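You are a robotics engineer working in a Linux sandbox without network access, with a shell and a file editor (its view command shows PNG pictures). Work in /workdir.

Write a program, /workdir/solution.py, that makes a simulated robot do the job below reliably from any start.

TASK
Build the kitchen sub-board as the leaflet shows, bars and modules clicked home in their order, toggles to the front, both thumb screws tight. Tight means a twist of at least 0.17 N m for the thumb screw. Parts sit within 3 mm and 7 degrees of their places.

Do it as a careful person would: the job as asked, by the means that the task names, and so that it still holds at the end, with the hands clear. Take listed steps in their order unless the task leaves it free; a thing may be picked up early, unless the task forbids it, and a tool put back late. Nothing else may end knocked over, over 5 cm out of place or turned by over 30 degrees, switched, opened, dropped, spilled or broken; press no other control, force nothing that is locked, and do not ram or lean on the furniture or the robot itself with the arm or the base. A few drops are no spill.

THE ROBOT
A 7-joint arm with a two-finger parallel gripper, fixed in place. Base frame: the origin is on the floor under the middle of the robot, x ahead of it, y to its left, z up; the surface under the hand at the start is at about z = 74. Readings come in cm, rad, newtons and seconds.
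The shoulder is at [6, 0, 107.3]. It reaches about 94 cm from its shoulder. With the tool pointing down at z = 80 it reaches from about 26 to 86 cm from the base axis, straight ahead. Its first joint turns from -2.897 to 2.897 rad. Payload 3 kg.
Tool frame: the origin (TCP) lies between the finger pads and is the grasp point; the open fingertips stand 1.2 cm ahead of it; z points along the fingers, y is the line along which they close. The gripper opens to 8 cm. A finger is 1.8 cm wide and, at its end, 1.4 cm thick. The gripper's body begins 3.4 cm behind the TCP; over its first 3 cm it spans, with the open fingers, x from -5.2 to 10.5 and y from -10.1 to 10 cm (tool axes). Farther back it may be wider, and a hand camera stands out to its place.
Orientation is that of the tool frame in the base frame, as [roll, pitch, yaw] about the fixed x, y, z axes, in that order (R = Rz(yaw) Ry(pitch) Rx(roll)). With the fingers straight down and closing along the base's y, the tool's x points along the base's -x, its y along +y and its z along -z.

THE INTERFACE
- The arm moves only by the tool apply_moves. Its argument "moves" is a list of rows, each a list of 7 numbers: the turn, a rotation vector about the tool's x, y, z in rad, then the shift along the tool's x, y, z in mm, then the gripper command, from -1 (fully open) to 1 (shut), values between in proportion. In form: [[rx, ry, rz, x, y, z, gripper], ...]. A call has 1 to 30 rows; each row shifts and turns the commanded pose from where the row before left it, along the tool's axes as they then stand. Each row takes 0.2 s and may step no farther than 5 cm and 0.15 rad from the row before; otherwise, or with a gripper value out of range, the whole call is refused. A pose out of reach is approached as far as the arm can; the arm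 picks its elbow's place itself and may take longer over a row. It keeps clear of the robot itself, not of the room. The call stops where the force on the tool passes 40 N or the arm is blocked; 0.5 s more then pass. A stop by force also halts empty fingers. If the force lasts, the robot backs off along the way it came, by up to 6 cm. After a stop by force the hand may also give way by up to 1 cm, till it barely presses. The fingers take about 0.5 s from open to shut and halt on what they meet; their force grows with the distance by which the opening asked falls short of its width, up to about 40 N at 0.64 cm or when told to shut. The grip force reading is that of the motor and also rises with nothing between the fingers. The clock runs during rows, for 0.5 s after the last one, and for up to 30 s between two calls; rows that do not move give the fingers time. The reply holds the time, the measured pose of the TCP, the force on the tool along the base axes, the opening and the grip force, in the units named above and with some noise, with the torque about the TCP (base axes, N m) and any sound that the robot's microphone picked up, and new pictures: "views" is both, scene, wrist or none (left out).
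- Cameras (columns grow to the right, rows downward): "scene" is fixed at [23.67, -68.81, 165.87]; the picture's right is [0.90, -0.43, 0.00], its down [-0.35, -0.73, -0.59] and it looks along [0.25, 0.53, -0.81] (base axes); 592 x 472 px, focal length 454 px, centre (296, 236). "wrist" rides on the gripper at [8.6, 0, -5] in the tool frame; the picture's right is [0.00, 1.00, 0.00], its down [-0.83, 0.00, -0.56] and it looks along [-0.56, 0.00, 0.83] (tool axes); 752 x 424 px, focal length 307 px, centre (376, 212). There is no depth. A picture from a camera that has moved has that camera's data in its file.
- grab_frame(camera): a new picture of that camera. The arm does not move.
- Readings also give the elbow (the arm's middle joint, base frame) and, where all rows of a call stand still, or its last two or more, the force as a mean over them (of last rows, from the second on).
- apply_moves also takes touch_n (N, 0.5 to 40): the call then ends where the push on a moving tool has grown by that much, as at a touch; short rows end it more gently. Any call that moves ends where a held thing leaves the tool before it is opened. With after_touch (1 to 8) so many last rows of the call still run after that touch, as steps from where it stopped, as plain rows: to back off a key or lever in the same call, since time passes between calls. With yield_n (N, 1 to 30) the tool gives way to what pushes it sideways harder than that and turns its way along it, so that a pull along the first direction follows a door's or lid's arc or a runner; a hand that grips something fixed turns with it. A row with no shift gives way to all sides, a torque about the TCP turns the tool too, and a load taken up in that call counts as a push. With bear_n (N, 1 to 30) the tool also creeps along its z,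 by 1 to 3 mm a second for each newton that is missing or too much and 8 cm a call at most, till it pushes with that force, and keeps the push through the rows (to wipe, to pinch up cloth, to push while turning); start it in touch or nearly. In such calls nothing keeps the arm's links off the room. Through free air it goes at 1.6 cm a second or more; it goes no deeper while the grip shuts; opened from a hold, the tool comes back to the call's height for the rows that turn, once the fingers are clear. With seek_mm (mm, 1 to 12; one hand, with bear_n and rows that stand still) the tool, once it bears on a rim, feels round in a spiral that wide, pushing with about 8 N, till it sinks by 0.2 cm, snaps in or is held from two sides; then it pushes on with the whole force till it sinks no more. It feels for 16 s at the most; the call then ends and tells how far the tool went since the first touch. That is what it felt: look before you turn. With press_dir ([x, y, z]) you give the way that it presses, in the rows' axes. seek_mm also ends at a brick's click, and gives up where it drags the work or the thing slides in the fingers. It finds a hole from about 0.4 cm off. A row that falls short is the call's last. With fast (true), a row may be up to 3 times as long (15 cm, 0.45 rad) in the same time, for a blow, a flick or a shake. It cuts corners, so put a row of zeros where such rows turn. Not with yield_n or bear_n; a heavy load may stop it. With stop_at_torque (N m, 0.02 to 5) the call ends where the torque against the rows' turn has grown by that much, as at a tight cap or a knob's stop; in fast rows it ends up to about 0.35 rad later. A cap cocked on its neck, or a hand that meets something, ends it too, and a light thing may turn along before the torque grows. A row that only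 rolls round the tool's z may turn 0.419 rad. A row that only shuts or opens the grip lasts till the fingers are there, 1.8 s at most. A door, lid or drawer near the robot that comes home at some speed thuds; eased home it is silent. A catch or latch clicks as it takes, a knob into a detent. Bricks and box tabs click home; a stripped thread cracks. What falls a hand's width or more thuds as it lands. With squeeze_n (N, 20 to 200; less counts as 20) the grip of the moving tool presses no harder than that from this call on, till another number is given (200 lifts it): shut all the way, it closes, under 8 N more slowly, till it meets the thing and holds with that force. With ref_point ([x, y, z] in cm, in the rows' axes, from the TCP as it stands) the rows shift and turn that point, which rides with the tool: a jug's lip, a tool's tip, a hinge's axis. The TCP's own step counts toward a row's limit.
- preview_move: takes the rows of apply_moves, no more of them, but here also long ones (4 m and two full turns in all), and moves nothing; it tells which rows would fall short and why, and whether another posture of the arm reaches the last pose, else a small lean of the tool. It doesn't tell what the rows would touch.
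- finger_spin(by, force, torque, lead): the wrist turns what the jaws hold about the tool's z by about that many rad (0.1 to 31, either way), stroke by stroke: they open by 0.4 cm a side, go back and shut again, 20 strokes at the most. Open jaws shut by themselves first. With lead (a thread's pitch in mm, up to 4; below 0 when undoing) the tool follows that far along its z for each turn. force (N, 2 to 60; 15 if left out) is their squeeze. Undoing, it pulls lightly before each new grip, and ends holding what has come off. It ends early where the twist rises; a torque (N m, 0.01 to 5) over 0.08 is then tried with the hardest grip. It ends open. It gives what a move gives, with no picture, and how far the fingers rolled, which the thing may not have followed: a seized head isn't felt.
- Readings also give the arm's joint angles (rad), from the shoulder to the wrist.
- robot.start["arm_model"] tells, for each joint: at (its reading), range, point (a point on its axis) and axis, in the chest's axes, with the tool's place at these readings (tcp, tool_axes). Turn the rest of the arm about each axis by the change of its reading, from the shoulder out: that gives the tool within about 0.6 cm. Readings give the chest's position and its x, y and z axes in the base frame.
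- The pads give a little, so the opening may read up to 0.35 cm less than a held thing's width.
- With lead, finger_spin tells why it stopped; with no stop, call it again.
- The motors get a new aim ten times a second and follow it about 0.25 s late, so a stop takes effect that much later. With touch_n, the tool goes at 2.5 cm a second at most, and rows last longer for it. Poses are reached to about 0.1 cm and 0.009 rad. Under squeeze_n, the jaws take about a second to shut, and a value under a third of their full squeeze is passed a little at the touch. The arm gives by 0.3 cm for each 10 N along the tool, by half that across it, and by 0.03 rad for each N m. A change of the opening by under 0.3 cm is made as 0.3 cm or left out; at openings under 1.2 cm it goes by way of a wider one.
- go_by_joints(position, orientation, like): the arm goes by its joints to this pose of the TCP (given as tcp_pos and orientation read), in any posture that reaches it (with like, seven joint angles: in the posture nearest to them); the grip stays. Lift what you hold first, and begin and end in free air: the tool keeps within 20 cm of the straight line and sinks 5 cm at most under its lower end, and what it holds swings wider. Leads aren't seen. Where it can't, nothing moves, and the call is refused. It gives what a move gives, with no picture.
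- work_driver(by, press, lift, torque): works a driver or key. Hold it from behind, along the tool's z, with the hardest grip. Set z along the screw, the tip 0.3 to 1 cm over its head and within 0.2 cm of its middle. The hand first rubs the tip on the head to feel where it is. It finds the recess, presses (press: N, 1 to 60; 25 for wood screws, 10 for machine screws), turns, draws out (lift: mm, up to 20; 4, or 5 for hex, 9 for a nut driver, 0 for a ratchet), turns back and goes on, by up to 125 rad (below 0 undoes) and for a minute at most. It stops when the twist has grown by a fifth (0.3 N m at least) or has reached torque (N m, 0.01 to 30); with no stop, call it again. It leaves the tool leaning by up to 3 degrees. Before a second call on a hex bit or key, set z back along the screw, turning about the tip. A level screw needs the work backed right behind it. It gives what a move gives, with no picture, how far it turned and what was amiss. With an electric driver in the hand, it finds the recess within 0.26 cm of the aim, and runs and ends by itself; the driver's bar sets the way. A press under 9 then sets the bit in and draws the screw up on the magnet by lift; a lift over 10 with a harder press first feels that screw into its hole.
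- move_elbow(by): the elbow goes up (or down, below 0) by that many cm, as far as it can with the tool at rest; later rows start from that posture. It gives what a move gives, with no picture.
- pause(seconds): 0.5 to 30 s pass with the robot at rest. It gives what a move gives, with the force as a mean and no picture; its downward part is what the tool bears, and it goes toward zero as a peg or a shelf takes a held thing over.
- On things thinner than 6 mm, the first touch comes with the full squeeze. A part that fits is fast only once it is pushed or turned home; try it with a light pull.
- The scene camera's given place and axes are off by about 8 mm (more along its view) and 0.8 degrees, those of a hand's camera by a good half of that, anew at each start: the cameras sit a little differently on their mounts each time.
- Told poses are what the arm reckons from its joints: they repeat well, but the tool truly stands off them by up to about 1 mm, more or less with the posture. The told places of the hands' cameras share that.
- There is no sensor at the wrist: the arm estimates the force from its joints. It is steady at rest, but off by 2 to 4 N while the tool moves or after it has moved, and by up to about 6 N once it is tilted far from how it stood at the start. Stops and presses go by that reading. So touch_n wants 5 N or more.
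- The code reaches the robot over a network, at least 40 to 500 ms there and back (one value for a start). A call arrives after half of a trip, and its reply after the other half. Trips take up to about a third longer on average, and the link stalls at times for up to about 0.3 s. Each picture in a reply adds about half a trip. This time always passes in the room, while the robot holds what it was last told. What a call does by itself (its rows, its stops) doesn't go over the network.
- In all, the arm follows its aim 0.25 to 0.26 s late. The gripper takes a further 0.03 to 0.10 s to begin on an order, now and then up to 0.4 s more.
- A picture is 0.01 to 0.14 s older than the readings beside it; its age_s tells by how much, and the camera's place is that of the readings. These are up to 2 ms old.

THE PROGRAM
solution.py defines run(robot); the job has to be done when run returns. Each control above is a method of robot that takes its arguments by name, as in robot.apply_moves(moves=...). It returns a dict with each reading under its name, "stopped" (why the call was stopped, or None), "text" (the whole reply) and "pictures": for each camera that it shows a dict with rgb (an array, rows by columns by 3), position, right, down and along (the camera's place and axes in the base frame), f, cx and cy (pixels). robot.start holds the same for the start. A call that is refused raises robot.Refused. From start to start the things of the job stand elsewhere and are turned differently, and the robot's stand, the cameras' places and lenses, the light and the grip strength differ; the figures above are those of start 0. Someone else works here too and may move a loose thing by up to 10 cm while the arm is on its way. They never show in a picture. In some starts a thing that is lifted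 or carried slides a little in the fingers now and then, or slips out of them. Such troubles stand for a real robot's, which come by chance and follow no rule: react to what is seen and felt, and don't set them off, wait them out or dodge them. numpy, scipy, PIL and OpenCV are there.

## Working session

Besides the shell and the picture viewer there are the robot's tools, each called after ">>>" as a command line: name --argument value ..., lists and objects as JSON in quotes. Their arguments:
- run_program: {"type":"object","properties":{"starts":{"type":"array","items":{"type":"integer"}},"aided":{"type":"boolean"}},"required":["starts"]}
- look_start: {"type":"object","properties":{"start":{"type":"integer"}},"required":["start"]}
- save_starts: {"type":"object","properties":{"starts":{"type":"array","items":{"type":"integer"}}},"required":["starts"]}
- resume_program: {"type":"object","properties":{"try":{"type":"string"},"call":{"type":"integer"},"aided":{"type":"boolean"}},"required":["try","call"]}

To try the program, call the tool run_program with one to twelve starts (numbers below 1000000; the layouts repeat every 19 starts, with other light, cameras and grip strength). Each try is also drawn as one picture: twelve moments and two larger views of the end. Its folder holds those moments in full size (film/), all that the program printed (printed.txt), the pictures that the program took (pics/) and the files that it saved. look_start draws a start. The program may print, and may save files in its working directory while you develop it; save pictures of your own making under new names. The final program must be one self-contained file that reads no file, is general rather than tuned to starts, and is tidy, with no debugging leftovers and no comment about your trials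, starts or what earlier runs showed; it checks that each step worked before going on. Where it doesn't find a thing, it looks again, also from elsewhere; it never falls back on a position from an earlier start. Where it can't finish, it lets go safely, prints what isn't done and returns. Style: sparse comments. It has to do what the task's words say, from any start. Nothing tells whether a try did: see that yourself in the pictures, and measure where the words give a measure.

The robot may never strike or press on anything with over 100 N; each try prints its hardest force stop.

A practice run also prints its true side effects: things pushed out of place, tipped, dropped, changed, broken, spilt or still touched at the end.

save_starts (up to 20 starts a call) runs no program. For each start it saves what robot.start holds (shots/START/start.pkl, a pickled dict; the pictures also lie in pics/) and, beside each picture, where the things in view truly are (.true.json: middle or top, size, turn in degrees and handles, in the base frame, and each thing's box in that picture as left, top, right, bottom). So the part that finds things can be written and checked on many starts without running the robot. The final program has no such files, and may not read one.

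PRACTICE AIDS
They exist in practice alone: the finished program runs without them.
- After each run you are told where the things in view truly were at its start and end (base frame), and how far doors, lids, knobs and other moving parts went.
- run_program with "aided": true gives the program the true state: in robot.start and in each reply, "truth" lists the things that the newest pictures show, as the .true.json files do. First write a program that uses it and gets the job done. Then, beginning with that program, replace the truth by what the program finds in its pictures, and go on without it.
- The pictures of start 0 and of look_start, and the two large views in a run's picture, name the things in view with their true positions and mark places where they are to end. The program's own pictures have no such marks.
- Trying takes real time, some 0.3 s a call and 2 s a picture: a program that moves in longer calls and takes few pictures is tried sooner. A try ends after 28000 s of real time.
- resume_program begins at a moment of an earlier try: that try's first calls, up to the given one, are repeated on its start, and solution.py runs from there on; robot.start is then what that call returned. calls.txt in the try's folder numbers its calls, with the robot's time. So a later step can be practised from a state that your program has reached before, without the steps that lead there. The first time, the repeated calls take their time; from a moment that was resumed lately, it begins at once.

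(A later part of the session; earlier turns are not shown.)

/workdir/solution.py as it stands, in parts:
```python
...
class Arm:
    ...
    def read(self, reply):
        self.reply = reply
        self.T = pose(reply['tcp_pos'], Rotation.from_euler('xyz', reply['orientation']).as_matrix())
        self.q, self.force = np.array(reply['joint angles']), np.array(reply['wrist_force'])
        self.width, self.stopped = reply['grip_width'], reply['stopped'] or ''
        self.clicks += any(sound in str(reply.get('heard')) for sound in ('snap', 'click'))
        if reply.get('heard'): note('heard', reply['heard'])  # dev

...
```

```bash
cd /workdir/dev; wc -l [a-z]_*.py; cat h_work.py
```

```text
   185 a_geom.py
   182 b_parts.py
   158 c_view.py
   320 d_find.py
   184 d_free.py
   264 e_arm.py
   436 f_plan.py
   292 g_job.py
   467 h_work.py
    12 i_main.py
  2500 total


# ---------------------------------------------------------------- the work

TWIST = 0.28
PATIENCE = 30


class Job(Bench):
    def __init__(self, robot):
        super().__init__(robot)
        self.steps = leaflet_steps()
        self.move = self.spot = None
        self.fresh = self.inspected = False
        self.mishaps = Trouble, robot.Refused, ValueError, cv2.error

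    # ------------------------------------------------------------ taking and setting down

    def refit(self, thing, T, views, rise=1e-5):
        others = self.scene(thing)
        T, support = refine(thing.shape, T, views, others, (6, 3, 2, 1.5), (1, 1, rise, 1e-6, 1e-6, 0.3))
        return support * agreement(thing.shape, T, views, others), T

    def relook(self, thing, views):
        """Fits a thing anew where it is thought to be; gives the merit."""
        merit, T = self.refit(thing, thing.T, views)
        if merit < 0.75 * thing.merit:
            starts = [shifted(thing.T, rot(Z * turn) @ X * 0.7) for turn in np.arange(6) * np.pi / 3]
            merit, T = max([(merit, T)] + [self.refit(thing, start, views) for start in starts],
                           key=lambda fit: fit[0] + 0.05 * (fit[1] is T))
        note('  relook %.2f/%.2f' % (merit, thing.merit), 10 * (T - thing.T)[:3, 3], np.degrees(angle_between(T, thing.T)))  # dev
        if merit > max(0.2, 0.55 * thing.merit):
            thing.T = T
        elif not self.fresh or (merit < 0.12 and agreement(*thing.body, views, self.scene(thing), unseen=2) < 2):
            keep('lost', views[-1], [thing.body])  # dev
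            self.forget(thing)
            raise Trouble('the %s is not where it was' % thing.kind.name)
        return merit

    def check_neighbours(self, thing, view):
        for other in self.loose():
            seen = sample(view.clear, view.project(carry(other.T, other.shape.corners))).mean() > 0.6
            if other is not thing and seen and np.linalg.norm(other.middle - thing.middle) < 16 + other.shape.radius:
                if agreement(other.shape, other.T, [view], self.scene(other), unseen=1.0) < 0.3:
                    keep('neighbour', view, [other.body])  # dev
                    self.spot = other.middle
                    raise Trouble('the %s has been moved' % other.kind.name)

    def learn_facing(self, thing):
        """Looks at the two sides of a thing of which only one bears a mark."""
        mark = thing.T[:3, 2 if thing.kind is CARTRIDGE else 1] * (1 if thing.kind is CARTRIDGE else -1)
        outward = heading(thing.middle - self.arm.model.shoulder)
        sides = [heading(-mark), heading(mark)] if abs(mark[2]) < 0.8 else [outward, outward + 1]
        views = []
        for side in sides:
            views += self.glance(thing.middle, side, 0.85 if abs(mark[2]) < 0.8 else 1.2, 21)
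            if views:
                self.relook(thing, views)
                thing.T, vote = facing(thing.kind, thing.T, views, self.scene(thing))
                note('  facing', vote, thing.T[:3, 1:3].T.ravel())  # dev
                keep('facing', views[-1], [thing.body])  # dev
                thing.facing_known = vote > 0.2
                if thing.facing_known:
                    break

    def lower(self, goal, slack=0.3):
        """Goes straight down to a pose, feeling for anything in the way."""
        arm = self.arm
        above = shifted(goal, Z * (arm.T - goal)[2, 3])
        if self.planner.forearm_room(arm.model.solve([goal], [arm.q])[0])[0] < 0:
            raise Trouble('the forearm would not keep clear')
        arm.settle(above, 0.1)
        arm.nudge((goal - above)[:3, 3], step=0.5, touch_n=8)
        if (arm.T - goal)[2, 3] > slack:
            note('  blocked', arm.T[:3, 3] - goal[:3, 3], arm.force, arm.stopped[:60])  # dev
            raise Trouble('something is in the way')

    def rise(self):
        """Goes straight up, and gives way to the side where the hand rubs on something."""
        arm = self.arm
        for force in (15, 15, 25, 35):
            if arm.follow([self.raised(arm.aim)], step=1.5, touch_n=force) or not arm.stopped:
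                return
            note('  rubs', arm.T[:3, 3], arm.force)  # dev
            arm.nudge(0.2 * rot(Z * heading(arm.force))[:, 0])
        raise Trouble('the hand is caught')

    def check_edge(self, grommet, views):
        """A grommet looks much the same on any of its four edges; close pictures along its groove tell which."""
        shape, others = grommet.shape, self.scene(grommet)
        fits = [self.refit(grommet, rolled(shape, grommet.T, quarters), views) for quarters in range(4)]
        gains = [preference((shape, T), (shape, fits[0][1]), views, others) + 3 * (m - fits[0][0]) for m, T in fits]
        note('  edge', np.array(gains))  # dev
        if max(gains) > 0.38:
            grommet.T = fits[np.argmax(gains)][1]
            raise Trouble('the grommet stands on another edge')

    def take(self, move):
        arm, thing = self.arm, move.thing
        thing.T, self.spot, self.move = move.source, thing.middle, move
        self.planner.failed.append(thing.T @ move.grip)
        arm.asked = 8
        self.travel(self.raised(shifted(thing.T @ move.grip, 3 * Z)))
        views = [arm.look()]
        first = self.relook(thing, views)
        if not self.fresh:
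            self.check_neighbours(thing, views[0])
        arm.asked = move.opening
        arm.follow([self.raised(shifted(thing.T @ move.grip, 3 * Z))])
        self.lower(thing.T @ move.grip)
        views.append(arm.look())
        merit, T = self.refit(thing, thing.T, views, 0.1)
        note('  second %.2f' % merit, 10 * (T - thing.T)[:3, 3], np.degrees(angle_between(T, thing.T)))  # dev
        if merit > 0.45 * first and near(thing.kind, T, thing.T, 0.4, 0.15):
            thing.T = T
        elif first > 0.35 and merit < 0.3 * first:
            self.forget(thing)
            raise Trouble('the %s is not between the fingers' % thing.kind.name)
        keep('grasp', views[-1], [thing.body])  # dev
        if thing.kind is GROMMET and move.width < 1.5 and abs(thing.T[2, 1]) < 0.1 and not self.in_case(thing):
            self.check_edge(thing, views)
        grasp = thing.T @ move.grip
        arm.settle(shifted(grasp, Z * max(0, SKIM - table_room(grasp, move.width)[0])), 0.04 if move.rough else 0.08)
        if move.rough:
            arm.jaws(0, squeeze_n=20)
            move.width = arm.width
        arm.jaws(move.width - 0.5, squeeze_n=200)
        off = inv(arm.T) @ thing.T @ move.grip
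        note('  width', arm.width, arm.reply['finger_force'], 'off', 10 * off[:3, 3], np.degrees(rotvec(off[:3, :3])))  # dev
        if abs(arm.width - move.width) < 0.3 and arm.width > 0.25:
            self.held, self.hold = thing, pose(off[:3, 3] * (1, 0, 1), rot(rotvec(off[:3, :3]) * Y)) @ inv(move.grip)
            arm.least = max(arm.width - 0.38, 0.12)
            if arm.nudge(Z * 2, step=1, touch_n=20):
                self.planner.failed.pop()
                return
            note('  caught', arm.force, arm.T[:3, 3] - grasp[:3, 3], arm.stopped)  # dev
        self.held, arm.least = None, 0.0
        arm.jaws(move.opening)
        self.forget(thing)
        raise Trouble('the %s does not come with the fingers' % thing.kind.name)

    def in_hand(self):
        """Measures how the thing sits between the fingers, where it may have slid; gives the picture."""
        arm, thing = self.arm, self.held
        view, others = arm.look(), self.scene(thing)
        spread = (0.15, 0.04, 0.1, 0.02 if thing.kind is COVER else 0.004, 0.08, 0.004)
        down = unit(Z - 3 * arm.T[2, :3] * (1, 0, 1))

        def fit(slide=0.0, turn=0.0):
            start = arm.T @ turned(shifted(self.hold, slide * down), Y * turn, Z * min(slide, 0.8))
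            T, support = refine(thing.shape, start, [view], others, (8, 4, 2, 1.5), spread, arm.T)
            return support * agreement(thing.shape, T, [view], others), T

        merit, T = fit()
        first = merit  # dev
        for enough, least, slides, turns in ((0.5, 0, 4, 1), (0.3, 0.4, 7, 4)):
            if merit < enough:
                starts = itertools.product(0.35 * np.arange(slides), 0.15 * np.arange(-turns, turns + 1))
                slid = max(itertools.starmap(fit, starts), key=lambda f: f[0])
                merit, T = slid if slid[0] > max(least, merit + 0.1) else (merit, T)
        change = inv(arm.T) @ T @ inv(self.hold)
        note('  in hand', first, merit, 10 * change[:3, 3], np.degrees(rotvec(change[:3, :3])))  # dev
        keep('hand', view, [(thing.shape, T), self.case.body, (thing.shape, arm.T @ self.hold)])  # dev
        # A grommet shows too little to better the first measure, unless it has slid.
        if merit > 0.22 and (thing.kind is not GROMMET or np.linalg.norm(change[:3, 3]) > 0.2):
            self.hold = squared(inv(arm.T) @ T)
        return view

    def release(self, opening):
        arm, thing = self.arm, self.held
        thing.T, self.held, arm.least = arm.T @ self.hold, None, 0.0
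        arm.jaws(opening)

    def put_down(self):
        """Sets the held thing on a free spot; False if it has to be looked for there."""
        arm, thing, move, planner = self.arm, self.held, self.move, self.planner
        goal = planner.resting_place(move, self.hold)
        if goal is None:
            raise Trouble('there is no room to set the %s down' % thing.kind.name)
        spots, middle = planner.spots, carry(goal, thing.shape.middle)
        planner.spots = spots[np.linalg.norm(spots[:, :2] - middle[:2], axis=1) > 5]
        self.travel(self.raised(goal @ inv(self.hold)))
        if not move.rough:
            self.in_hand()
        tool = goal @ inv(self.hold)
        floor = shifted(tool, Z * max(-0.3, SKIM - table_room(tool, move.width)[0] - 0.1))
        arm.follow([self.raised(tool)])
        self.lower(shifted(tool, Z * (1.5 if move.rough else 0.8)), 1.0 if move.rough else 2.0)
        if not arm.stopped:
            arm.settle(shifted(tool, Z * (arm.T - tool)[2, 3]), 0.06)
            arm.nudge(Z * (floor - arm.T)[2, 3], step=0.12, touch_n=6)
        note('  down', 10 * (arm.T - tool)[:3, 3], arm.force, bool(arm.stopped), goal[:3, 3], goal[2, :3])  # dev
        sure = (arm.T - tool)[2, 3] < 0.6 and not move.rough and thing.kind is not SCREW
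        self.release(move.width + 1.2)
        planner.spots, thing.T = spots, shifted(goal, Z * (TABLE - thing.shape.lowest(goal)))
        planner.used[thing.kind].append(middle)
        arm.nudge(Z * 3, step=1)
        if not sure:
            self.forget(thing)
            arm.asked = 8
            self.take_stock(middle)

    def drag(self, thing, tool, by, on_top):
        """Slides a thing along, before the shut fingertips or under them."""
        arm, grip = self.arm, inv(thing.T) @ tool
        note('== drag', thing.kind.name, carry(inv(self.case.T), thing.middle), (inv(self.case.T) @ thing.T)[:3, 0], carry(inv(self.case.T), tool[:3, 3]), by @ self.case.T[:3, :3], on_top)  # dev
        self.planner.failed.append(tool)
        arm.asked = 8
        self.travel(self.raised(tool))
        self.relook(thing, [arm.look()])
        arm.jaws(0)
        tool = shifted(thing.T @ grip, Z * 0.8 * on_top)
        self.lower(tool, 0.6 if on_top else 0.3)
        arm.settle(tool, 0.06)
        legs = int(np.linalg.norm(by) / 1.5) + 1
        for depth in [1.6] + [0.6] * (legs - 1):
            if on_top and arm.force[2] < 5:
                if arm.nudge(Z * max(-depth, TABLE + 1.5 - arm.T[2, 3]), step=0.15, touch_n=5):
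                    break
                arm.nudge(-Z * GIVE * 8)
            note('    leg', (arm.T - tool)[:3, 3] @ self.case.T[:3, :3], arm.force @ self.case.T[:3, :3])  # dev
            if not arm.nudge(by / legs, step=0.15, touch_n=14):
                break
        arm.nudge(0.5 * on_top * Z - 0.3 * unit(by))
        note('  dragged', (arm.T - tool)[:3, 3] @ self.case.T[:3, :3], arm.force, arm.stopped[:70])  # dev
        self.rise()
        thing.T, arm.asked = shifted(thing.T, by), 8
        self.forget(thing)
        self.take_stock(thing.middle)

    # ------------------------------------------------------------ fitting

    def check_case(self, view):
        """Corrects the case's pose by a picture taken right over the place of work."""
        case = next((thing for thing in self.things if thing.fitted and thing.kind is COVER), self.case)
        others = self.scene(case, self.held) + [(self.held.shape, self.arm.T @ self.hold)]
        T, support = refine(case.shape, case.T, [view], others, (3, 2, 1.5), (0.1, 0.1, 0.05, 1e-4, 1e-4, 0.002))
        note('  case', support, 10 * (T - case.T)[:3, 3] @ T[:3, :3])  # dev
        if support > 0.25 and self.held.kind is not COVER:
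            self.move_case(T @ inv(case.T))

    def insert(self, step):
        arm, thing, move, fit = self.arm, self.held, self.move, FITS[step.kind]

        def tool(height=0.0, aside=0.0):
            return self.case.T @ shifted(step.place, (aside, 0, height)) @ inv(self.hold)

        def height():
            return (arm.T - tool())[2, 3]

        def measure():
            view, slide = self.in_hand(), self.hold @ move.grip
            room = self.planner.gaps(tool()[None], move.width, move.width, self.planner.obstacles(thing)).min()
            if room < -0.15 or np.linalg.norm(slide[:3, 3]) > 1.2 or angle_between(slide, np.eye(4)) > 0.3:
                raise Trouble('the %s has slid in the fingers' % thing.kind.name)
            return view

        def where(what):  # dev
            note('  ' + what, 10 * (inv(self.case.T @ step.place) @ arm.T @ self.hold)[:3, 3], 'F', arm.force @ self.case.T[:3, :3], arm.stopped[15:60])  # dev

        self.spot = tool()[:3, 3]
        self.travel(self.raised(tool(0, fit.aside)))
        measure()
        arm.follow([self.raised(tool(0, fit.aside))])
        self.lower(tool(fit.entry + 0.45, fit.aside), 0.8)
        for _ in range(3):
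            if arm.stopped:
                arm.nudge(Z * max(0.3, fit.entry + 0.45 - height()), step=0.4)
            self.check_case(measure())
            arm.settle(tool(fit.entry + 0.35))
            where('over')  # dev
            clicks, arm.asked = arm.clicks, 0 if fit.force > 10 else arm.asked
            arm.nudge(-Z * (fit.entry + 0.6), step=0.15, touch_n=min(10, fit.force))
            where('touch')  # dev
            if thing.kind is SCREW and height() < 0.1:
                raise Trouble('the thumb screw does not meet its thread')
            if height() > fit.inside:
                arm.bear(min(fit.force, 15), 2, seek_mm=3)
                where('seek')  # dev
            if height() < fit.inside and np.linalg.norm((arm.T - tool())[:2, 3]) < 0.45:
                break
            arm.nudge(Z * (fit.entry + 0.6 - height()), step=0.4)
        else:
            raise Trouble('the %s does not go in' % thing.kind.name)
        if fit.force > 10:
            arm.bear(fit.force)
            where('press')  # dev
            arm.nudge(Z * GIVE * fit.force)
        step.felt_home = arm.clicks > clicks if fit.clicks else thing.kind is COVER and abs(height()) < 0.2
        self.release(move.width + (1.2 if thing.kind is SCREW else RELEASE))
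        self.finish(step, thing)

    def finish(self, step, thing):
        """Presses or screws home a thing that sits in its place, and checks it."""
        thing.T = self.case.T @ step.place
        self.spot, step.presses = thing.middle, step.presses + 1
        self.forget(thing)
        if thing.kind is SCREW:
            step.felt_home = self.tighten(thing)
        self.rise()
        if FITS[thing.kind].spot and not step.felt_home:
            step.felt_home = self.press(thing)
        view, others = self.arm.look(), self.scene()
        T, support = refine(thing.shape, thing.T, [view], others, (6, 3, 2, 1.5), SNUG)
        merit = support * agreement(thing.shape, T, [view], others)
        note('  after', merit, 10 * (inv(thing.T) @ T)[:3, 3], 'home', step.felt_home)  # dev
        keep('after', view, [thing.body, self.case.body])  # dev
        if not step.felt_home or merit < FITS[thing.kind].merit or not near(thing.kind, T, thing.T, 0.28, 0.1):
            raise Trouble('the %s is not home' % thing.kind.name)
        self.things.append(thing)
        step.thing, thing.fitted = thing, True

    def upright_pose(self, point, opening, turns):
        """The handiest pose with the fingers down at a point."""
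        poses = np.array([pose(point, rot(Z * turn) @ DOWN) for turn in heading(self.case.T[:, 0]) + turns])
        room = self.planner.gaps(poses, opening, opening, self.planner.obstacles()).min(1)
        cost = self.planner.reach_cost(poses) - 5 * np.minimum(room, 0.4)
        return poses[np.argmin(cost + [0.2 * angle_between(T, self.arm.T) for T in poses])]

    def press(self, thing):
        """Pushes a part with the shut fingertips; tells whether it clicked or stands as low as it should."""
        arm, clicks, fit = self.arm, self.arm.clicks, FITS[thing.kind]
        T = self.upright_pose(carry(thing.T, fit.spot) + 1.2 * Z, 0, np.arange(4) * np.pi / 2)
        arm.asked = 0
        self.travel(self.raised(T))
        self.lower(shifted(T, Z * 0.8), 0.6)
        arm.settle(shifted(T, Z * (arm.T - T)[2, 3]), 0.06)
        arm.nudge(-Z * 1.1, step=0.15, touch_n=8)
        for force in (27, 30) if fit.clicks else (15,):
            if arm.clicks == clicks and (arm.T - T)[2, 3] > -0.25:
                arm.bear(force)
                note('  tip', force, 10 * (inv(T) @ arm.T)[:3, 3] * (1, 1, -1), arm.force)  # dev
        high = (arm.T - T)[2, 3]
        arm.nudge(Z * 1.5, step=0.5)
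        self.rise()
        if thing.kind is GROMMET and 0.24 < high < 0.6:
            # On any but its lower edge it stands proud.
            self.things.append(Thing(GROMMET, shifted(rolled(thing.shape, thing.T, 2), Z * high), 0.3))
            raise Trouble('the grommet is the wrong way up')
        return arm.clicks > clicks or -0.2 < high < (0.08 if fit.clicks else 0.24)

    def tighten(self, screw):
        arm = self.arm
        point = carry(screw.T, (0, 0, 3.25))
        if tilts(arm.T[None])[0] > 0.04 or np.linalg.norm(arm.T[:3, 3] - point) > 0.35 or arm.width < 3:
            T = self.upright_pose(point, 3.7, np.arange(8) * np.pi / 4)
            if np.linalg.norm(arm.T[:3, 3] - point) < 3:
                self.rise()
            arm.asked = 3.7
            self.travel(self.raised(T))
            self.lower(T)
            arm.settle(T, 0.05)
        for _ in range(6):
            arm.spin(by=31, force=15, torque=TWIST, lead=0.7)
            note('  spin', arm.reply.get('fingers rolled'), 10 * (arm.T[:3, 3] - point), arm.stopped)  # dev
            if 'nothing' in arm.stopped or arm.T[2, 3] < point[2] - 1.2:
                break
            if arm.stopped:
                further = arm.spin(by=2, force=40, torque=TWIST)
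                note('  check', further, arm.stopped)  # dev
                if 'twist' in arm.stopped and further < 0.3:
                    return True
        return False

    # ------------------------------------------------------------ the whole job

    def in_case(self, thing):
        return (np.abs(carry(inv(self.case.T), thing.middle)[:2]) < (14.5, 9.3)).all()

    def sits(self, thing, goal, height):
        off = carry(thing.T - goal, thing.shape.middle)
        return np.linalg.norm(off[:2]) < 0.3 and off[2] < height and near(thing.kind, thing.T, goal, 9, 0.3)

    def advance(self, step):
        """Makes one move towards filling a place."""
        kind, goal = step.kind, self.case.T @ step.place
        things = sorted(self.loose(kind), key=lambda thing: (
            not self.in_case(thing), thing.T[2, 2] < 0.9, np.linalg.norm(thing.middle - goal[:3, 3])))
        for thing in things:
            if step.presses and kind.alike is not None and not thing.facing_known:
                thing.T = min(thing.T, thing.T @ kind.alike, key=lambda T: angle_between(T, goal))
            if step.felt_home and self.sits(thing, goal, 0.22):
                step.thing, thing.T, thing.fitted = thing, goal, True
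                return
            if step.presses < 2 and self.sits(thing, goal, FITS[kind].inside + 0.1):
                step.felt_home, self.arm.asked = False, 8
                return self.finish(step, thing)
        step.felt_home, step.presses = False, 0
        strays = [thing for thing in self.loose() if self.in_case(thing) and thing.kind is not kind]
        things = strays or [thing for thing in things if self.in_case(thing)] or things
        if not things:
            step.moves += PATIENCE // 4
            raise Trouble('the %s is not in sight' % kind.name)
        self.spot = things[0].middle
        if not things[0].facing_known:
            self.learn_facing(things[0])
        direct = (self.planner.direct(thing, goal) for thing in things if thing.facing_known and not strays)
        move = next(filter(None, itertools.chain(direct, map(self.planner.aside, things))), None)
        if move:
            note('==', move.thing.kind.name, 'final' if move.final else 'rough' if move.rough else 'aside', move.grip[:3, 3], move.width, np.degrees(tilts(np.array([move.source @ move.grip]))), move.thing.middle, 't=%.0f' % self.arm.reply['time_s'])  # dev
            self.take(move)
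            return self.insert(step) if move.final else self.put_down()
        slide = self.planner.drag(things[0])
        if not slide:
            self.forget(things[0])
            raise Trouble('the %s cannot be taken' % things[0].kind.name)
        return self.drag(things[0], *slide)

    def free_hand(self):
        arm = self.arm
        if self.held and not arm.least:
            self.held.T = arm.T @ self.hold
            self.spot = self.held.middle
            self.forget(self.held)
            self.held = None
        self.rise()
        if self.held:
            self.put_down()

    def prepare(self):
        """Surveys the bench, from other places if the first go fails."""
        for skew in (0, 1, -1):
            try:
                return self.survey(skew)
            except self.mishaps as trouble:
                note('TROUBLE', traceback.format_exc())  # dev
                self.things.clear()
                self.arm.mount[:] = np.eye(4)
                if skew < 0:
                    raise trouble

    def build(self):
        """Works through the steps. After any trouble it frees the hand and looks how things lie."""
        troubled, self.spot = any(map(self.missing, LOOSE)), self.case.middle
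        while not all(step.done for step in self.steps):
            step = next(step for step in self.steps if not step.done)
            step.moves += 1
            try:
                self.fresh = troubled
                if troubled:
                    self.free_hand()
                    self.arm.asked, troubled = 8, False
                    self.take_stock(self.spot)
                if step.kind is COVER and not self.inspected:
                    self.inspected = self.inspect()
                else:
                    self.advance(step)
            except self.mishaps as trouble:
                note('TROUBLE', trouble if isinstance(trouble, Trouble) else traceback.format_exc(), self.arm.T[:3, 3], 't=%.0f' % self.arm.reply['time_s'])  # dev
                troubled = True
                step.moves += 1
                if step.moves > PATIENCE:
                    raise trouble
                print('Looking again (%s): %s.' % (step.kind.name, trouble))
            if step.moves > PATIENCE and not step.done:
                raise Trouble('the %s could not be brought to its place' % step.kind.name)

    def retire(self):
        """Sets down what it may hold and lifts the hand clear."""
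        arm = self.arm
        with contextlib.suppress(*self.mishaps):
            self.free_hand()
        with contextlib.suppress(*self.mishaps):
            if self.held:
                arm.nudge(Z * (TABLE + 1.5 - arm.T[2, 3]), step=0.4, touch_n=6)
                self.release(arm.width + 1.2)
        arm.follow([self.raised(arm.aim, 20)], touch_n=15)
```

```bash
cd /workdir/dev; cat mk.sh; ./mk.sh x4.py; tail -5 ../solution.py; python -c "import ast;ast.parse(open('/workdir/solution.py').read())"
```

```text
#!/bin/bash
cd /workdir/dev; cat [a-z]_*.py harness.py $1 > ../solution.py; python -m py_compile ../solution.py
    ROBOT = Counter(robot); t = time.time()
    try: main(ROBOT)
    except Exception: note(traceback.format_exc()); print(traceback.format_exc()[-200:])
    import resource
    note('real %.0fs cpu %.0fs %d MB' % (time.time() - t, time.process_time(), resource.getrusage(0).ru_maxrss // 1024))
```

>>> run_program --starts '[82,84,85,86,87]'

```text
start 82: the program ran to its end; ended at 1757 s after 671 calls; force stops 1, the hardest at 40 N; side effects: none; picture: runs/044_start82/film.png
truly, at the start (base frame, cm): cable grommet middle [35.7, 21.5, 75.2], turned -160.0 degrees; cable grommet middle [66.0, 7.2, 75.2], turned 62.0 degrees; cable grommet middle [58.0, 1.1, 75.2], turned 70.0 degrees; cable grommet middle [62.7, -3.6, 75.2], turned -117.0 degrees; board cover middle [75.5, 22.7, 75.9], turned -60.0 degrees; ten amp breaker middle [35.8, 53.9, 77.7], turned -45.0 degrees; twenty amp breaker middle [33.6, 59.5, 77.7], turned -60.0 degrees; sixteen amp breaker middle [30.5, 64.7, 77.7], turned -44.0 degrees; thirty-two amp breaker middle [32.1, 75.3, 77.7], turned -50.0 degrees; blank module middle [24.1,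 67.0, 77.3], turned -50.0 degrees; sixteen amp breaker middle [14.6, 72.7, 77.7], turned -77.0 degrees; twenty amp breaker middle [26.9, 48.1, 77.7], turned -45.0 degrees; main switch module middle [23.0, 55.6, 77.7], turned -49.0 degrees; safety switch module middle [17.7, 58.8, 77.7], turned -53.0 degrees; surge arrester carrier middle [24.6, 35.8, 74.9], turned -112.0 degrees; surge cartridge middle [16.7, 44.4, 74.9], turned -179.0 degrees
truly, at the end (base frame, cm): cable grommet middle [35.3, 36.0, 76.9], turned -45.0 degrees; cable grommet middle [43.0, 28.2, 76.9], turned -45.0 degrees; board cover middle [44.9, 37.9, 80.1], turned -45.0 degrees; ten amp breaker middle [50.6, 32.1, 79.6], turned -45.0 degrees; twenty amp breaker middle [48.1, 34.6, 79.6], turned -45.0 degrees; sixteen amp breaker middle [46.8, 35.9, 79.6], turned -45.0 degrees; thirty-two amp breaker middle [44.3, 38.5, 79.6], turned -45.0 degrees; blank module middle [51.9, 30.8, 79.2], turned -45.0 degrees; sixteen amp breaker middle [49.4, 33.4, 79.6], turned -45.0 degrees; twenty amp breaker middle [45.5, 37.2, 79.6], turned -45.0 degrees; main switch module middle [38.5, 44.2, 79.6], turned -45.0 degrees; safety switch module middle [41.1, 41.6, 79.6], turned -45.0 degrees; surge cartridge middle [43.0, 39.7, 80.7], turned 135.0 degrees; thumb screw middle [57.8, 33.7, 80.8], turned 34.0 degrees; thumb screw middle [32.0, 41.9, 80.8], turned -119.0 degrees; leaflet middle [59.0, 61.9, 87.3], turned -39.0 degrees
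The sub-board is built.
671 real 1143s cpu 90s 446 MB

start 84: the program ran to its end; ended at 1869 s after 781 calls; force stops 1, the hardest at 40 N; side effects: none; picture: runs/044_start84/film.png
truly, at the start (base frame, cm): cable grommet middle [61.8, 3.3, 75.2], turned -38.0 degrees; cable grommet middle [40.1, 8.5, 75.2], turned -132.0 degrees; cable grommet middle [34.1, 19.7, 75.2], turned -12.0 degrees; cable grommet middle [57.0, 2.4, 75.2], turned 59.0 degrees; board cover middle [76.3, 14.7, 75.9], turned 85.0 degrees; ten amp breaker middle [42.3, 55.8, 77.7], turned -17.0 degrees; twenty amp breaker middle [30.2, 58.9, 77.7], turned -46.0 degrees; sixteen amp breaker middle [31.4, 66.2, 77.7], turned -40.0 degrees; thirty-two amp breaker middle [22.1, 63.4, 77.7], turned -45.0 degrees; blank module middle [21.8, 71.9, 77.3], turned -74.0 degrees; sixteen amp breaker middle [15.6, 76.0, 77.7], turned -15.0 degrees; twenty amp breaker middle [20.8, 40.1, 77.7], turned -38.0 degrees; main switch module middle [21.3, 49.1, 75.8], turned -23.0 degrees; safety switch module middle [13.5, 56.2, 77.7], turned -29.0 degrees; surge arrester carrier middle [-2.3, 69.8, 74.9], turned -130.0 degrees; surge cartridge middle [23.6, 27.2, 74.9], turned 62.0 degrees
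truly, at the end (base frame, cm): cable grommet middle [39.5, 24.6, 76.9], turned 135.0 degrees; cable grommet middle [31.7, 32.5, 76.9], turned 135.0 degrees; board cover middle [41.4, 34.3, 80.1], turned 135.0 degrees; ten amp breaker middle [47.1, 28.6, 79.6], turned -45.0 degrees; twenty amp breaker middle [44.5, 31.1, 79.6], turned -45.0 degrees; sixteen amp breaker middle [43.3, 32.4, 79.6], turned -45.0 degrees; thirty-two amp breaker middle [40.7, 34.9, 79.6], turned -45.0 degrees; blank module middle [48.4, 27.3, 79.2], turned -45.0 degrees; sixteen amp breaker middle [45.8, 29.8, 79.6], turned -45.0 degrees; twenty amp breaker middle [42.0, 33.7, 79.6], turned -45.0 degrees; main switch module middle [35.0, 40.7, 79.6], turned -45.0 degrees; safety switch module middle [37.5, 38.1, 79.6], turned -45.0 degrees; surge cartridge middle [39.5, 36.2, 80.7], turned -45.0 degrees; thumb screw middle [54.2, 30.2, 80.8], turned 153.0 degrees; thumb screw middle [28.5, 38.4, 80.8], turned 80.0 degrees; leaflet middle [65.6, 60.0, 87.3], turned -36.0 degrees
Looking again (thumb screw): the thumb screw is not between the fingers.
The sub-board is built.
781 real 1198s cpu 101s 433 MB

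start 85: the program ran to its end; ended at 1833 s after 763 calls; force stops 0; side effects: none; picture: runs/044_start85/film.png
truly, at the start (base frame, cm): cable grommet middle [40.4, 29.0, 75.2], turned -139.0 degrees; cable grommet middle [55.3, 14.2, 75.2], turned 125.0 degrees; cable grommet middle [62.1, 13.9, 75.2], turned -78.0 degrees; cable grommet middle [65.1, 35.4, 75.2], turned 50.0 degrees; board cover middle [82.3, 28.0, 75.9], turned -38.0 degrees; ten amp breaker middle [44.0, 65.0, 77.7], turned -37.0 degrees; twenty amp breaker middle [39.5, 66.7, 77.7], turned -49.0 degrees; sixteen amp breaker middle [37.6, 70.4, 77.7], turned -40.0 degrees; thirty-two amp breaker middle [33.3, 73.9, 77.7], turned -48.0 degrees; blank module middle [31.8, 79.6, 77.3], turned -41.0 degrees; sixteen amp breaker middle [29.2, 83.9, 77.7], turned -32.0 degrees; twenty amp breaker middle [35.5, 54.4, 77.7], turned -51.0 degrees; main switch module middle [31.6, 60.5, 77.7], turned -48.0 degrees; safety switch module middle [22.7, 66.5, 77.7], turned -16.0 degrees; surge arrester carrier middle [31.5, 43.5, 74.9], turned -111.0 degrees; surge cartridge middle [12.8, 80.5, 74.9], turned 32.0 degrees
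truly, at the end (base frame, cm): cable grommet middle [42.3, 43.1, 76.9], turned -45.0 degrees; cable grommet middle [50.1, 35.3, 76.9], turned 136.0 degrees; board cover middle [51.9, 44.9, 80.1], turned -45.0 degrees; ten amp breaker middle [57.7, 39.2, 79.6], turned -45.0 degrees; twenty amp breaker middle [55.2, 41.7, 79.6], turned -45.0 degrees; sixteen amp breaker middle [53.9, 43.0, 79.6], turned -45.0 degrees; thirty-two amp breaker middle [51.4, 45.5, 79.6], turned -45.0 degrees; blank module middle [59.0, 37.9, 79.2], turned -45.0 degrees; sixteen amp breaker middle [56.4, 40.4, 79.6], turned -45.0 degrees; twenty amp breaker middle [52.6, 44.3, 79.6], turned -45.0 degrees; main switch module middle [45.6, 51.3, 79.6], turned -45.0 degrees; safety switch module middle [48.2, 48.7, 79.6], turned -45.0 degrees; surge cartridge middle [50.1, 46.7, 80.7], turned -45.0 degrees; thumb screw middle [64.8, 40.8, 80.8], turned -64.0 degrees; thumb screw middle [39.1, 49.0, 80.8], turned -51.0 degrees; leaflet middle [62.7, 70.6, 87.3], turned -49.0 degrees
The sub-board is built.
763 real 1231s cpu 98s 446 MB

start 86: the program ran to its end; ended at 1969 s after 752 calls; force stops 0; side effects: none; picture: runs/044_start86/film.png
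truly, at the start (base frame, cm): cable grommet middle [54.9, 7.1, 75.2], turned 89.0 degrees; cable grommet middle [61.0, 10.1, 75.2], turned 16.0 degrees; cable grommet middle [37.7, 17.2, 75.2], turned -91.0 degrees; cable grommet middle [61.9, -5.1, 75.2], turned 129.0 degrees; board cover middle [66.5, 25.3, 75.9], turned -47.0 degrees; ten amp breaker middle [35.7, 61.8, 77.7], turned -61.0 degrees; twenty amp breaker middle [28.0, 62.8, 77.7], turned -58.0 degrees; sixteen amp breaker middle [18.0, 55.2, 77.7], turned -70.0 degrees; thirty-two amp breaker middle [33.0, 74.8, 77.7], turned -68.0 degrees; blank module middle [23.6, 82.9, 74.9], turned 79.0 degrees; sixteen amp breaker middle [15.6, 74.8, 77.7], turned -18.0 degrees; twenty amp breaker middle [27.0, 53.3, 77.7], turned -46.0 degrees; main switch module middle [18.7, 41.2, 77.7], turned -79.0 degrees; safety switch module middle [10.0, 64.2, 77.7], turned -32.0 degrees; surge arrester carrier middle [-3.8, 61.2, 74.9], turned 33.0 degrees; surge cartridge middle [3.8, 70.3, 74.9], turned 90.0 degrees
truly, at the end (base frame, cm): cable grommet middle [39.5, 31.7, 76.9], turned -45.0 degrees; cable grommet middle [31.8, 39.5, 76.9], turned -45.0 degrees; board cover middle [41.3, 41.4, 80.1], turned -45.0 degrees; ten amp breaker middle [47.1, 35.6, 79.6], turned -45.0 degrees; twenty amp breaker middle [44.5, 38.2, 79.6], turned -45.0 degrees; sixteen amp breaker middle [43.3, 39.5, 79.6], turned -45.0 degrees; thirty-two amp breaker middle [40.7, 42.0, 79.6], turned -45.0 degrees; blank module middle [48.4, 34.4, 79.2], turned -45.0 degrees; sixteen amp breaker middle [45.8, 36.9, 79.6], turned -45.0 degrees; twenty amp breaker middle [42.0, 40.7, 79.6], turned -45.0 degrees; main switch module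 middle [35.0, 47.7, 79.6], turned -45.0 degrees; safety switch module middle [37.5, 45.2, 79.6], turned -45.0 degrees; surge cartridge middle [39.5, 43.3, 80.7], turned 135.0 degrees; thumb screw middle [54.2, 37.3, 80.8], turned -166.0 degrees; thumb screw middle [28.5, 45.5, 80.8], turned -150.0 degrees; leaflet middle [67.7, 60.1, 87.3], turned -60.0 degrees
Looking again (blank module): it slipped out of the fingers.
The sub-board is built.
752 real 1317s cpu 98s 439 MB

start 87: the program ran to its end; ended at 2061 s after 755 calls; force stops 0; side effects: board grommet0 on the floor; picture: runs/044_start87/film.png
truly, at the start (base frame, cm): cable grommet middle [37.6, 25.6, 75.2], turned 128.0 degrees; cable grommet middle [59.1, 7.1, 75.2], turned -139.0 degrees; cable grommet middle [25.2, 37.6, 75.2], turned -38.0 degrees; cable grommet middle [68.5, 11.1, 75.2], turned 125.0 degrees; board cover middle [79.6, 31.1, 75.9], turned 23.0 degrees; ten amp breaker middle [35.3, 61.6, 77.7], turned -37.0 degrees; twenty amp breaker middle [38.9, 71.1, 77.7], turned -49.0 degrees; sixteen amp breaker middle [31.9, 71.9, 77.7], turned -32.0 degrees; thirty-two amp breaker middle [31.0, 79.8, 77.7], turned -58.0 degrees; blank module middle [23.4, 80.8, 77.3], turned -49.0 degrees; sixteen amp breaker middle [18.3, 81.8, 77.7], turned -45.0 degrees; twenty amp breaker middle [24.9, 49.9, 77.7], turned -12.0 degrees; main switch module middle [23.4, 58.5, 77.7], turned -47.0 degrees; safety switch module middle [17.5, 63.7, 77.7], turned -39.0 degrees; surge arrester carrier middle [10.4, 74.6, 74.9], turned -111.0 degrees; surge cartridge middle [-0.5, 64.0, 74.9], turned -32.0 degrees
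truly, at the end (base frame, cm): cable grommet middle [43.0, 35.3, 76.9], turned -45.0 degrees; cable grommet middle [35.3, 43.1, 76.9], turned -45.0 degrees; cable grommet middle [46.8, 54.6, 76.9], turned 135.0 degrees; board cover middle [79.6, 31.1, 75.9], turned 23.0 degrees; ten amp breaker middle [35.3, 61.6, 77.7], turned -37.0 degrees; twenty amp breaker middle [38.9, 71.1, 77.7], turned -49.0 degrees; sixteen amp breaker middle [31.9, 71.9, 77.7], turned -32.0 degrees; thirty-two amp breaker middle [31.0, 79.8, 77.7], turned -58.0 degrees; blank module middle [23.4, 80.8, 77.3], turned -49.0 degrees; sixteen amp breaker middle [18.3, 81.8, 77.7], turned -45.0 degrees; twenty amp breaker middle [24.9, 49.9, 77.7], turned -12.0 degrees; main switch module middle [23.4, 58.5, 77.7], turned -47.0 degrees; safety switch module middle [17.5, 63.7, 77.7], turned -39.0 degrees; surge arrester carrier middle [10.4, 74.6, 74.9], turned -111.0 degrees; surge cartridge middle [-0.5, 64.0, 74.9], turned -32.0 degrees; neutral bar middle [56.0, 26.5, 75.2], turned -35.0 degrees
Looking again (grommet): it slipped out of the fingers.
Looking again (grommet): the grommet is not in sight.
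Looking again (grommet): the grommet does not come with the fingers.
Looking again (grommet): the arm fell short.
Looking again (grommet): the arm fell short.
Looking again (grommet): the arm fell short.
Looking again (grommet): the arm fell short.
Looking again (grommet): the arm fell short.
Looking again (grommet): the arm fell short.
Looking again (grommet): the arm fell short.
Looking again (grommet): the arm fell short.
Stopped: the arm fell short.
Not done: grommet, neutral bar, earth bar, main switch, safety switch, surge carrier, surge cartridge, 32 A breaker, 20 A breaker, 16 A breaker, 20 A breaker, 16 A breaker, 10 A breaker, blank module, cover, thumb screw, thumb screw.
755 real 1426s cpu 480s 679 MB
```

```bash
cd /workdir; grep -v "anyhow" runs/044_start87/log.txt | cut -c1-190 | tail -75
```

```text
681   elbow [ 0.81  1.61  1.83  2.42 -1.36  2.12 -2.53] [ 0.81  1.61  1.83  2.42 -1.36  2.12 -2.53] [22.09, 28.41, 108.01] [22.09, 28.41, 108.01] 139.72
683   elbow [ 0.81  1.61  1.83  2.42 -1.36  2.12 -2.53] [ 0.81  1.61  1.83  2.42 -1.36  2.12 -2.53] [22.09, 28.41, 108.01] [22.09, 28.41, 108.01] 139.72
683   far short [ 4.85 -3.38  1.41] [-0.23  0.31  1.31] [ 0.81  1.61  1.83  2.42 -1.36  2.12 -2.53]
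684   unwound 0.35 [-16.83  31.8   94.65] [ 0.81  1.61  1.83  2.42 -1.36  2.12 -2.53]
685   elbow [ 0.81  1.61  1.83  2.42 -1.36  2.12 -2.53] [ 0.81  1.61  1.83  2.42 -1.36  2.12 -2.53] [22.09, 28.41, 108.01] [22.09, 28.41, 108.01] 139.72
687   elbow [ 0.81  1.61  1.83  2.42 -1.36  2.12 -2.53] [ 0.81  1.61  1.83  2.42 -1.36  2.12 -2.53] [22.09, 28.41, 108.01] [22.09, 28.41, 108.01] 139.72
687   far short [ 4.85 -3.38  1.41] [-0.23  0.31  1.31] [ 0.81  1.61  1.83  2.42 -1.36  2.12 -2.53]
687 TROUBLE the arm fell short [-16.83  31.8   94.65] t=1999
689   elbow [ 0.81  1.61  1.83  2.42 -1.36  2.12 -2.53] [ 0.81  1.61  1.83  2.42 -1.36  2.12 -2.53] [22.09, 28.41, 108.01] [22.09, 28.41, 108.01] 139.72
691   elbow [ 0.81  1.61  1.83  2.42 -1.36  2.12 -2.53] [ 0.81  1.61  1.83  2.42 -1.36  2.12 -2.53] [22.09, 28.41, 108.01] [22.09, 28.41, 108.01] 139.72
691   far short [ 4.85 -3.38  1.41] [-0.23  0.31  1.31] [ 0.81  1.61  1.83  2.42 -1.36  2.12 -2.53]
692   elbow [ 0.81  1.61  1.83  2.42 -1.36  2.12 -2.53] [ 0.81  1.61  1.83  2.42 -1.36  2.12 -2.53] [22.09, 28.41, 108.01] [22.09, 28.41, 108.01] 139.72
694   elbow [ 0.81  1.61  1.83  2.42 -1.36  2.12 -2.53] [ 0.81  1.61  1.83  2.42 -1.36  2.12 -2.53] [22.09, 28.41, 108.01] [22.09, 28.41, 108.01] 139.72
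694   far short [ 4.85 -3.38  1.41] [-0.23  0.31  1.31] [ 0.81  1.61  1.83  2.42 -1.36  2.12 -2.53]
695   unwound 0.35 [-16.83  31.8   94.65] [ 0.81  1.61  1.83  2.42 -1.36  2.12 -2.53]
696   elbow [ 0.81  1.61  1.83  2.42 -1.36  2.12 -2.53] [ 0.81  1.61  1.83  2.42 -1.36  2.12 -2.53] [22.09, 28.41, 108.01] [22.09, 28.41, 108.01] 139.72
698   elbow [ 0.81  1.61  1.83  2.42 -1.36  2.12 -2.53] [ 0.81  1.61  1.83  2.42 -1.36  2.12 -2.53] [22.09, 28.41, 108.01] [22.09, 28.41, 108.01] 139.72
698   far short [ 4.85 -3.38  1.41] [-0.23  0.31  1.31] [ 0.81  1.61  1.83  2.42 -1.36  2.12 -2.53]
698 TROUBLE the arm fell short [-16.83  31.8   94.65] t=2009
700   elbow [ 0.81  1.61  1.83  2.42 -1.36  2.12 -2.53] [ 0.81  1.61  1.83  2.42 -1.36  2.12 -2.53] [22.09, 28.41, 108.01] [22.09, 28.41, 108.01] 139.72
702   elbow [ 0.81  1.61  1.83  2.42 -1.36  2.12 -2.53] [ 0.81  1.61  1.83  2.42 -1.36  2.12 -2.53] [22.09, 28.41, 108.01] [22.09, 28.41, 108.01] 139.72
702   far short [ 4.85 -3.38  1.41] [-0.23  0.31  1.31] [ 0.81  1.61  1.83  2.42 -1.36  2.12 -2.53]
703   elbow [ 0.81  1.61  1.83  2.42 -1.36  2.12 -2.53] [ 0.81  1.61  1.83  2.42 -1.36  2.12 -2.53] [22.09, 28.41, 108.01] [22.09, 28.41, 108.01] 139.72
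705   elbow [ 0.81  1.61  1.83  2.42 -1.36  2.12 -2.53] [ 0.81  1.61  1.83  2.42 -1.36  2.12 -2.53] [22.09, 28.41, 108.01] [22.09, 28.41, 108.01] 139.72
705   far short [ 4.85 -3.38  1.41] [-0.23  0.31  1.31] [ 0.81  1.61  1.83  2.42 -1.36  2.12 -2.53]
706   unwound 0.35 [-16.83  31.8   94.65] [ 0.81  1.61  1.83  2.42 -1.36  2.12 -2.53]
707   elbow [ 0.81  1.61  1.83  2.42 -1.36  2.12 -2.53] [ 0.81  1.61  1.83  2.42 -1.36  2.12 -2.53] [22.09, 28.41, 108.01] [22.09, 28.41, 108.01] 139.72
709   elbow [ 0.81  1.61  1.83  2.42 -1.36  2.12 -2.53] [ 0.81  1.61  1.83  2.42 -1.36  2.12 -2.53] [22.09, 28.41, 108.01] [22.09, 28.41, 108.01] 139.72
709   far short [ 4.85 -3.38  1.41] [-0.23  0.31  1.31] [ 0.81  1.61  1.83  2.42 -1.36  2.12 -2.53]
709 TROUBLE the arm fell short [-16.83  31.8   94.65] t=2019
711   elbow [ 0.81  1.61  1.83  2.42 -1.36  2.12 -2.53] [ 0.81  1.61  1.83  2.42 -1.36  2.12 -2.53] [22.09, 28.41, 108.01] [22.09, 28.41, 108.01] 139.72
713   elbow [ 0.81  1.61  1.83  2.42 -1.36  2.12 -2.53] [ 0.81  1.61  1.83  2.42 -1.36  2.12 -2.53] [22.09, 28.41, 108.01] [22.09, 28.41, 108.01] 139.72
713   far short [ 4.85 -3.38  1.41] [-0.23  0.31  1.31] [ 0.81  1.61  1.83  2.42 -1.36  2.12 -2.53]
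714   elbow [ 0.81  1.61  1.83  2.42 -1.36  2.12 -2.53] [ 0.81  1.61  1.83  2.42 -1.36  2.12 -2.53] [22.09, 28.41, 108.01] [22.09, 28.41, 108.01] 139.72
716   elbow [ 0.81  1.61  1.83  2.42 -1.36  2.12 -2.53] [ 0.81  1.61  1.83  2.42 -1.36  2.12 -2.53] [22.09, 28.41, 108.01] [22.09, 28.41, 108.01] 139.72
716   far short [ 4.85 -3.38  1.41] [-0.23  0.31  1.31] [ 0.81  1.61  1.83  2.42 -1.36  2.12 -2.53]
717   unwound 0.35 [-16.83  31.8   94.65] [ 0.81  1.61  1.83  2.42 -1.36  2.12 -2.53]
718   elbow [ 0.81  1.61  1.83  2.42 -1.36  2.12 -2.53] [ 0.81  1.61  1.83  2.42 -1.36  2.12 -2.53] [22.09, 28.41, 108.01] [22.09, 28.41, 108.01] 139.72
720   elbow [ 0.81  1.61  1.83  2.42 -1.36  2.12 -2.53] [ 0.81  1.61  1.83  2.42 -1.36  2.12 -2.53] [22.09, 28.41, 108.01] [22.09, 28.41, 108.01] 139.72
720   far short [ 4.85 -3.38  1.41] [-0.23  0.31  1.31] [ 0.81  1.61  1.83  2.42 -1.36  2.12 -2.53]
720 TROUBLE the arm fell short [-16.83  31.8   94.65] t=2029
722   elbow [ 0.81  1.61  1.83  2.42 -1.36  2.12 -2.53] [ 0.81  1.61  1.83  2.42 -1.36  2.12 -2.53] [22.09, 28.41, 108.01] [22.09, 28.41, 108.01] 139.72
724   elbow [ 0.81  1.61  1.83  2.42 -1.36  2.12 -2.53] [ 0.81  1.61  1.83  2.42 -1.36  2.12 -2.53] [22.09, 28.41, 108.01] [22.09, 28.41, 108.01] 139.72
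724   far short [ 4.85 -3.38  1.41] [-0.23  0.31  1.31] [ 0.81  1.61  1.83  2.42 -1.36  2.12 -2.53]
725   elbow [ 0.81  1.61  1.83  2.42 -1.36  2.12 -2.53] [ 0.81  1.61  1.83  2.42 -1.36  2.12 -2.53] [22.09, 28.41, 108.01] [22.09, 28.41, 108.01] 139.72
727   elbow [ 0.81  1.61  1.83  2.42 -1.36  2.12 -2.53] [ 0.81  1.61  1.83  2.42 -1.36  2.12 -2.53] [22.09, 28.41, 108.01] [22.09, 28.41, 108.01] 139.72
727   far short [ 4.85 -3.38  1.41] [-0.23  0.31  1.31] [ 0.81  1.61  1.83  2.42 -1.36  2.12 -2.53]
728   unwound 0.35 [-16.83  31.8   94.65] [ 0.81  1.61  1.83  2.42 -1.36  2.12 -2.53]
729   elbow [ 0.81  1.61  1.83  2.42 -1.36  2.12 -2.53] [ 0.81  1.61  1.83  2.42 -1.36  2.12 -2.53] [22.09, 28.41, 108.01] [22.09, 28.41, 108.01] 139.72
731   elbow [ 0.81  1.61  1.83  2.42 -1.36  2.12 -2.53] [ 0.81  1.61  1.83  2.42 -1.36  2.12 -2.53] [22.09, 28.41, 108.01] [22.09, 28.41, 108.01] 139.72
731   far short [ 4.85 -3.38  1.41] [-0.23  0.31  1.31] [ 0.81  1.61  1.83  2.42 -1.36  2.12 -2.53]
731 TROUBLE the arm fell short [-16.83  31.8   94.65] t=2039
733   elbow [ 0.81  1.61  1.83  2.42 -1.36  2.12 -2.53] [ 0.81  1.61  1.83  2.42 -1.36  2.12 -2.53] [22.09, 28.41, 108.01] [22.09, 28.41, 108.01] 139.72
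735   elbow [ 0.81  1.61  1.83  2.42 -1.36  2.12 -2.53] [ 0.81  1.61  1.83  2.42 -1.36  2.12 -2.53] [22.09, 28.41, 108.01] [22.09, 28.41, 108.01] 139.72
735   far short [ 4.85 -3.38  1.41] [-0.23  0.31  1.31] [ 0.81  1.61  1.83  2.42 -1.36  2.12 -2.53]
736   elbow [ 0.81  1.61  1.83  2.42 -1.36  2.12 -2.53] [ 0.81  1.61  1.83  2.42 -1.36  2.12 -2.53] [22.09, 28.41, 108.01] [22.09, 28.41, 108.01] 139.72
738   elbow [ 0.81  1.61  1.83  2.42 -1.36  2.12 -2.53] [ 0.81  1.61  1.83  2.42 -1.36  2.12 -2.53] [22.09, 28.41, 108.01] [22.09, 28.41, 108.01] 139.72
738   far short [ 4.85 -3.38  1.41] [-0.23  0.31  1.31] [ 0.81  1.61  1.83  2.42 -1.36  2.12 -2.53]
739   unwound 0.35 [-16.83  31.8   94.65] [ 0.81  1.61  1.83  2.42 -1.36  2.12 -2.53]
740   elbow [ 0.81  1.61  1.83  2.42 -1.36  2.12 -2.53] [ 0.81  1.61  1.83  2.42 -1.36  2.12 -2.53] [22.09, 28.41, 108.01] [22.09, 28.41, 108.01] 139.72
742   elbow [ 0.81  1.61  1.83  2.42 -1.36  2.12 -2.53] [ 0.81  1.61  1.83  2.42 -1.36  2.12 -2.53] [22.09, 28.41, 108.01] [22.09, 28.41, 108.01] 139.72
742   far short [ 4.85 -3.38  1.41] [-0.23  0.31  1.31] [ 0.81  1.61  1.83  2.42 -1.36  2.12 -2.53]
742 TROUBLE the arm fell short [-16.83  31.8   94.65] t=2049
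744   elbow [ 0.81  1.61  1.83  2.42 -1.36  2.12 -2.53] [ 0.81  1.61  1.83  2.42 -1.36  2.12 -2.53] [22.09, 28.41, 108.01] [22.09, 28.41, 108.01] 139.72
746   elbow [ 0.81  1.61  1.83  2.42 -1.36  2.12 -2.53] [ 0.81  1.61  1.83  2.42 -1.36  2.12 -2.53] [22.09, 28.41, 108.01] [22.09, 28.41, 108.01] 139.72
746   far short [ 4.85 -3.38  1.41] [-0.23  0.31  1.31] [ 0.81  1.61  1.83  2.42 -1.36  2.12 -2.53]
747   elbow [ 0.81  1.61  1.83  2.42 -1.36  2.12 -2.53] [ 0.81  1.61  1.83  2.42 -1.36  2.12 -2.53] [22.09, 28.41, 108.01] [22.09, 28.41, 108.01] 139.72
749   elbow [ 0.81  1.61  1.83  2.42 -1.36  2.12 -2.53] [ 0.81  1.61  1.83  2.42 -1.36  2.12 -2.53] [22.09, 28.41, 108.01] [22.09, 28.41, 108.01] 139.72
749   far short [ 4.85 -3.38  1.41] [-0.23  0.31  1.31] [ 0.81  1.61  1.83  2.42 -1.36  2.12 -2.53]
750   unwound 0.35 [-16.83  31.8   94.65] [ 0.81  1.61  1.83  2.42 -1.36  2.12 -2.53]
751   elbow [ 0.81  1.61  1.83  2.42 -1.36  2.12 -2.53] [ 0.81  1.61  1.83  2.42 -1.36  2.12 -2.53] [22.09, 28.41, 108.01] [22.09, 28.41, 108.01] 139.72
753   elbow [ 0.81  1.61  1.83  2.42 -1.36  2.12 -2.53] [ 0.81  1.61  1.83  2.42 -1.36  2.12 -2.53] [22.09, 28.41, 108.01] [22.09, 28.41, 108.01] 139.72
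753   far short [ 4.85 -3.38  1.41] [-0.23  0.31  1.31] [ 0.81  1.61  1.83  2.42 -1.36  2.12 -2.53]
753 TROUBLE the arm fell short [-16.83  31.8   94.65] t=2059
755 real 1426s cpu 480s 679 MB
```

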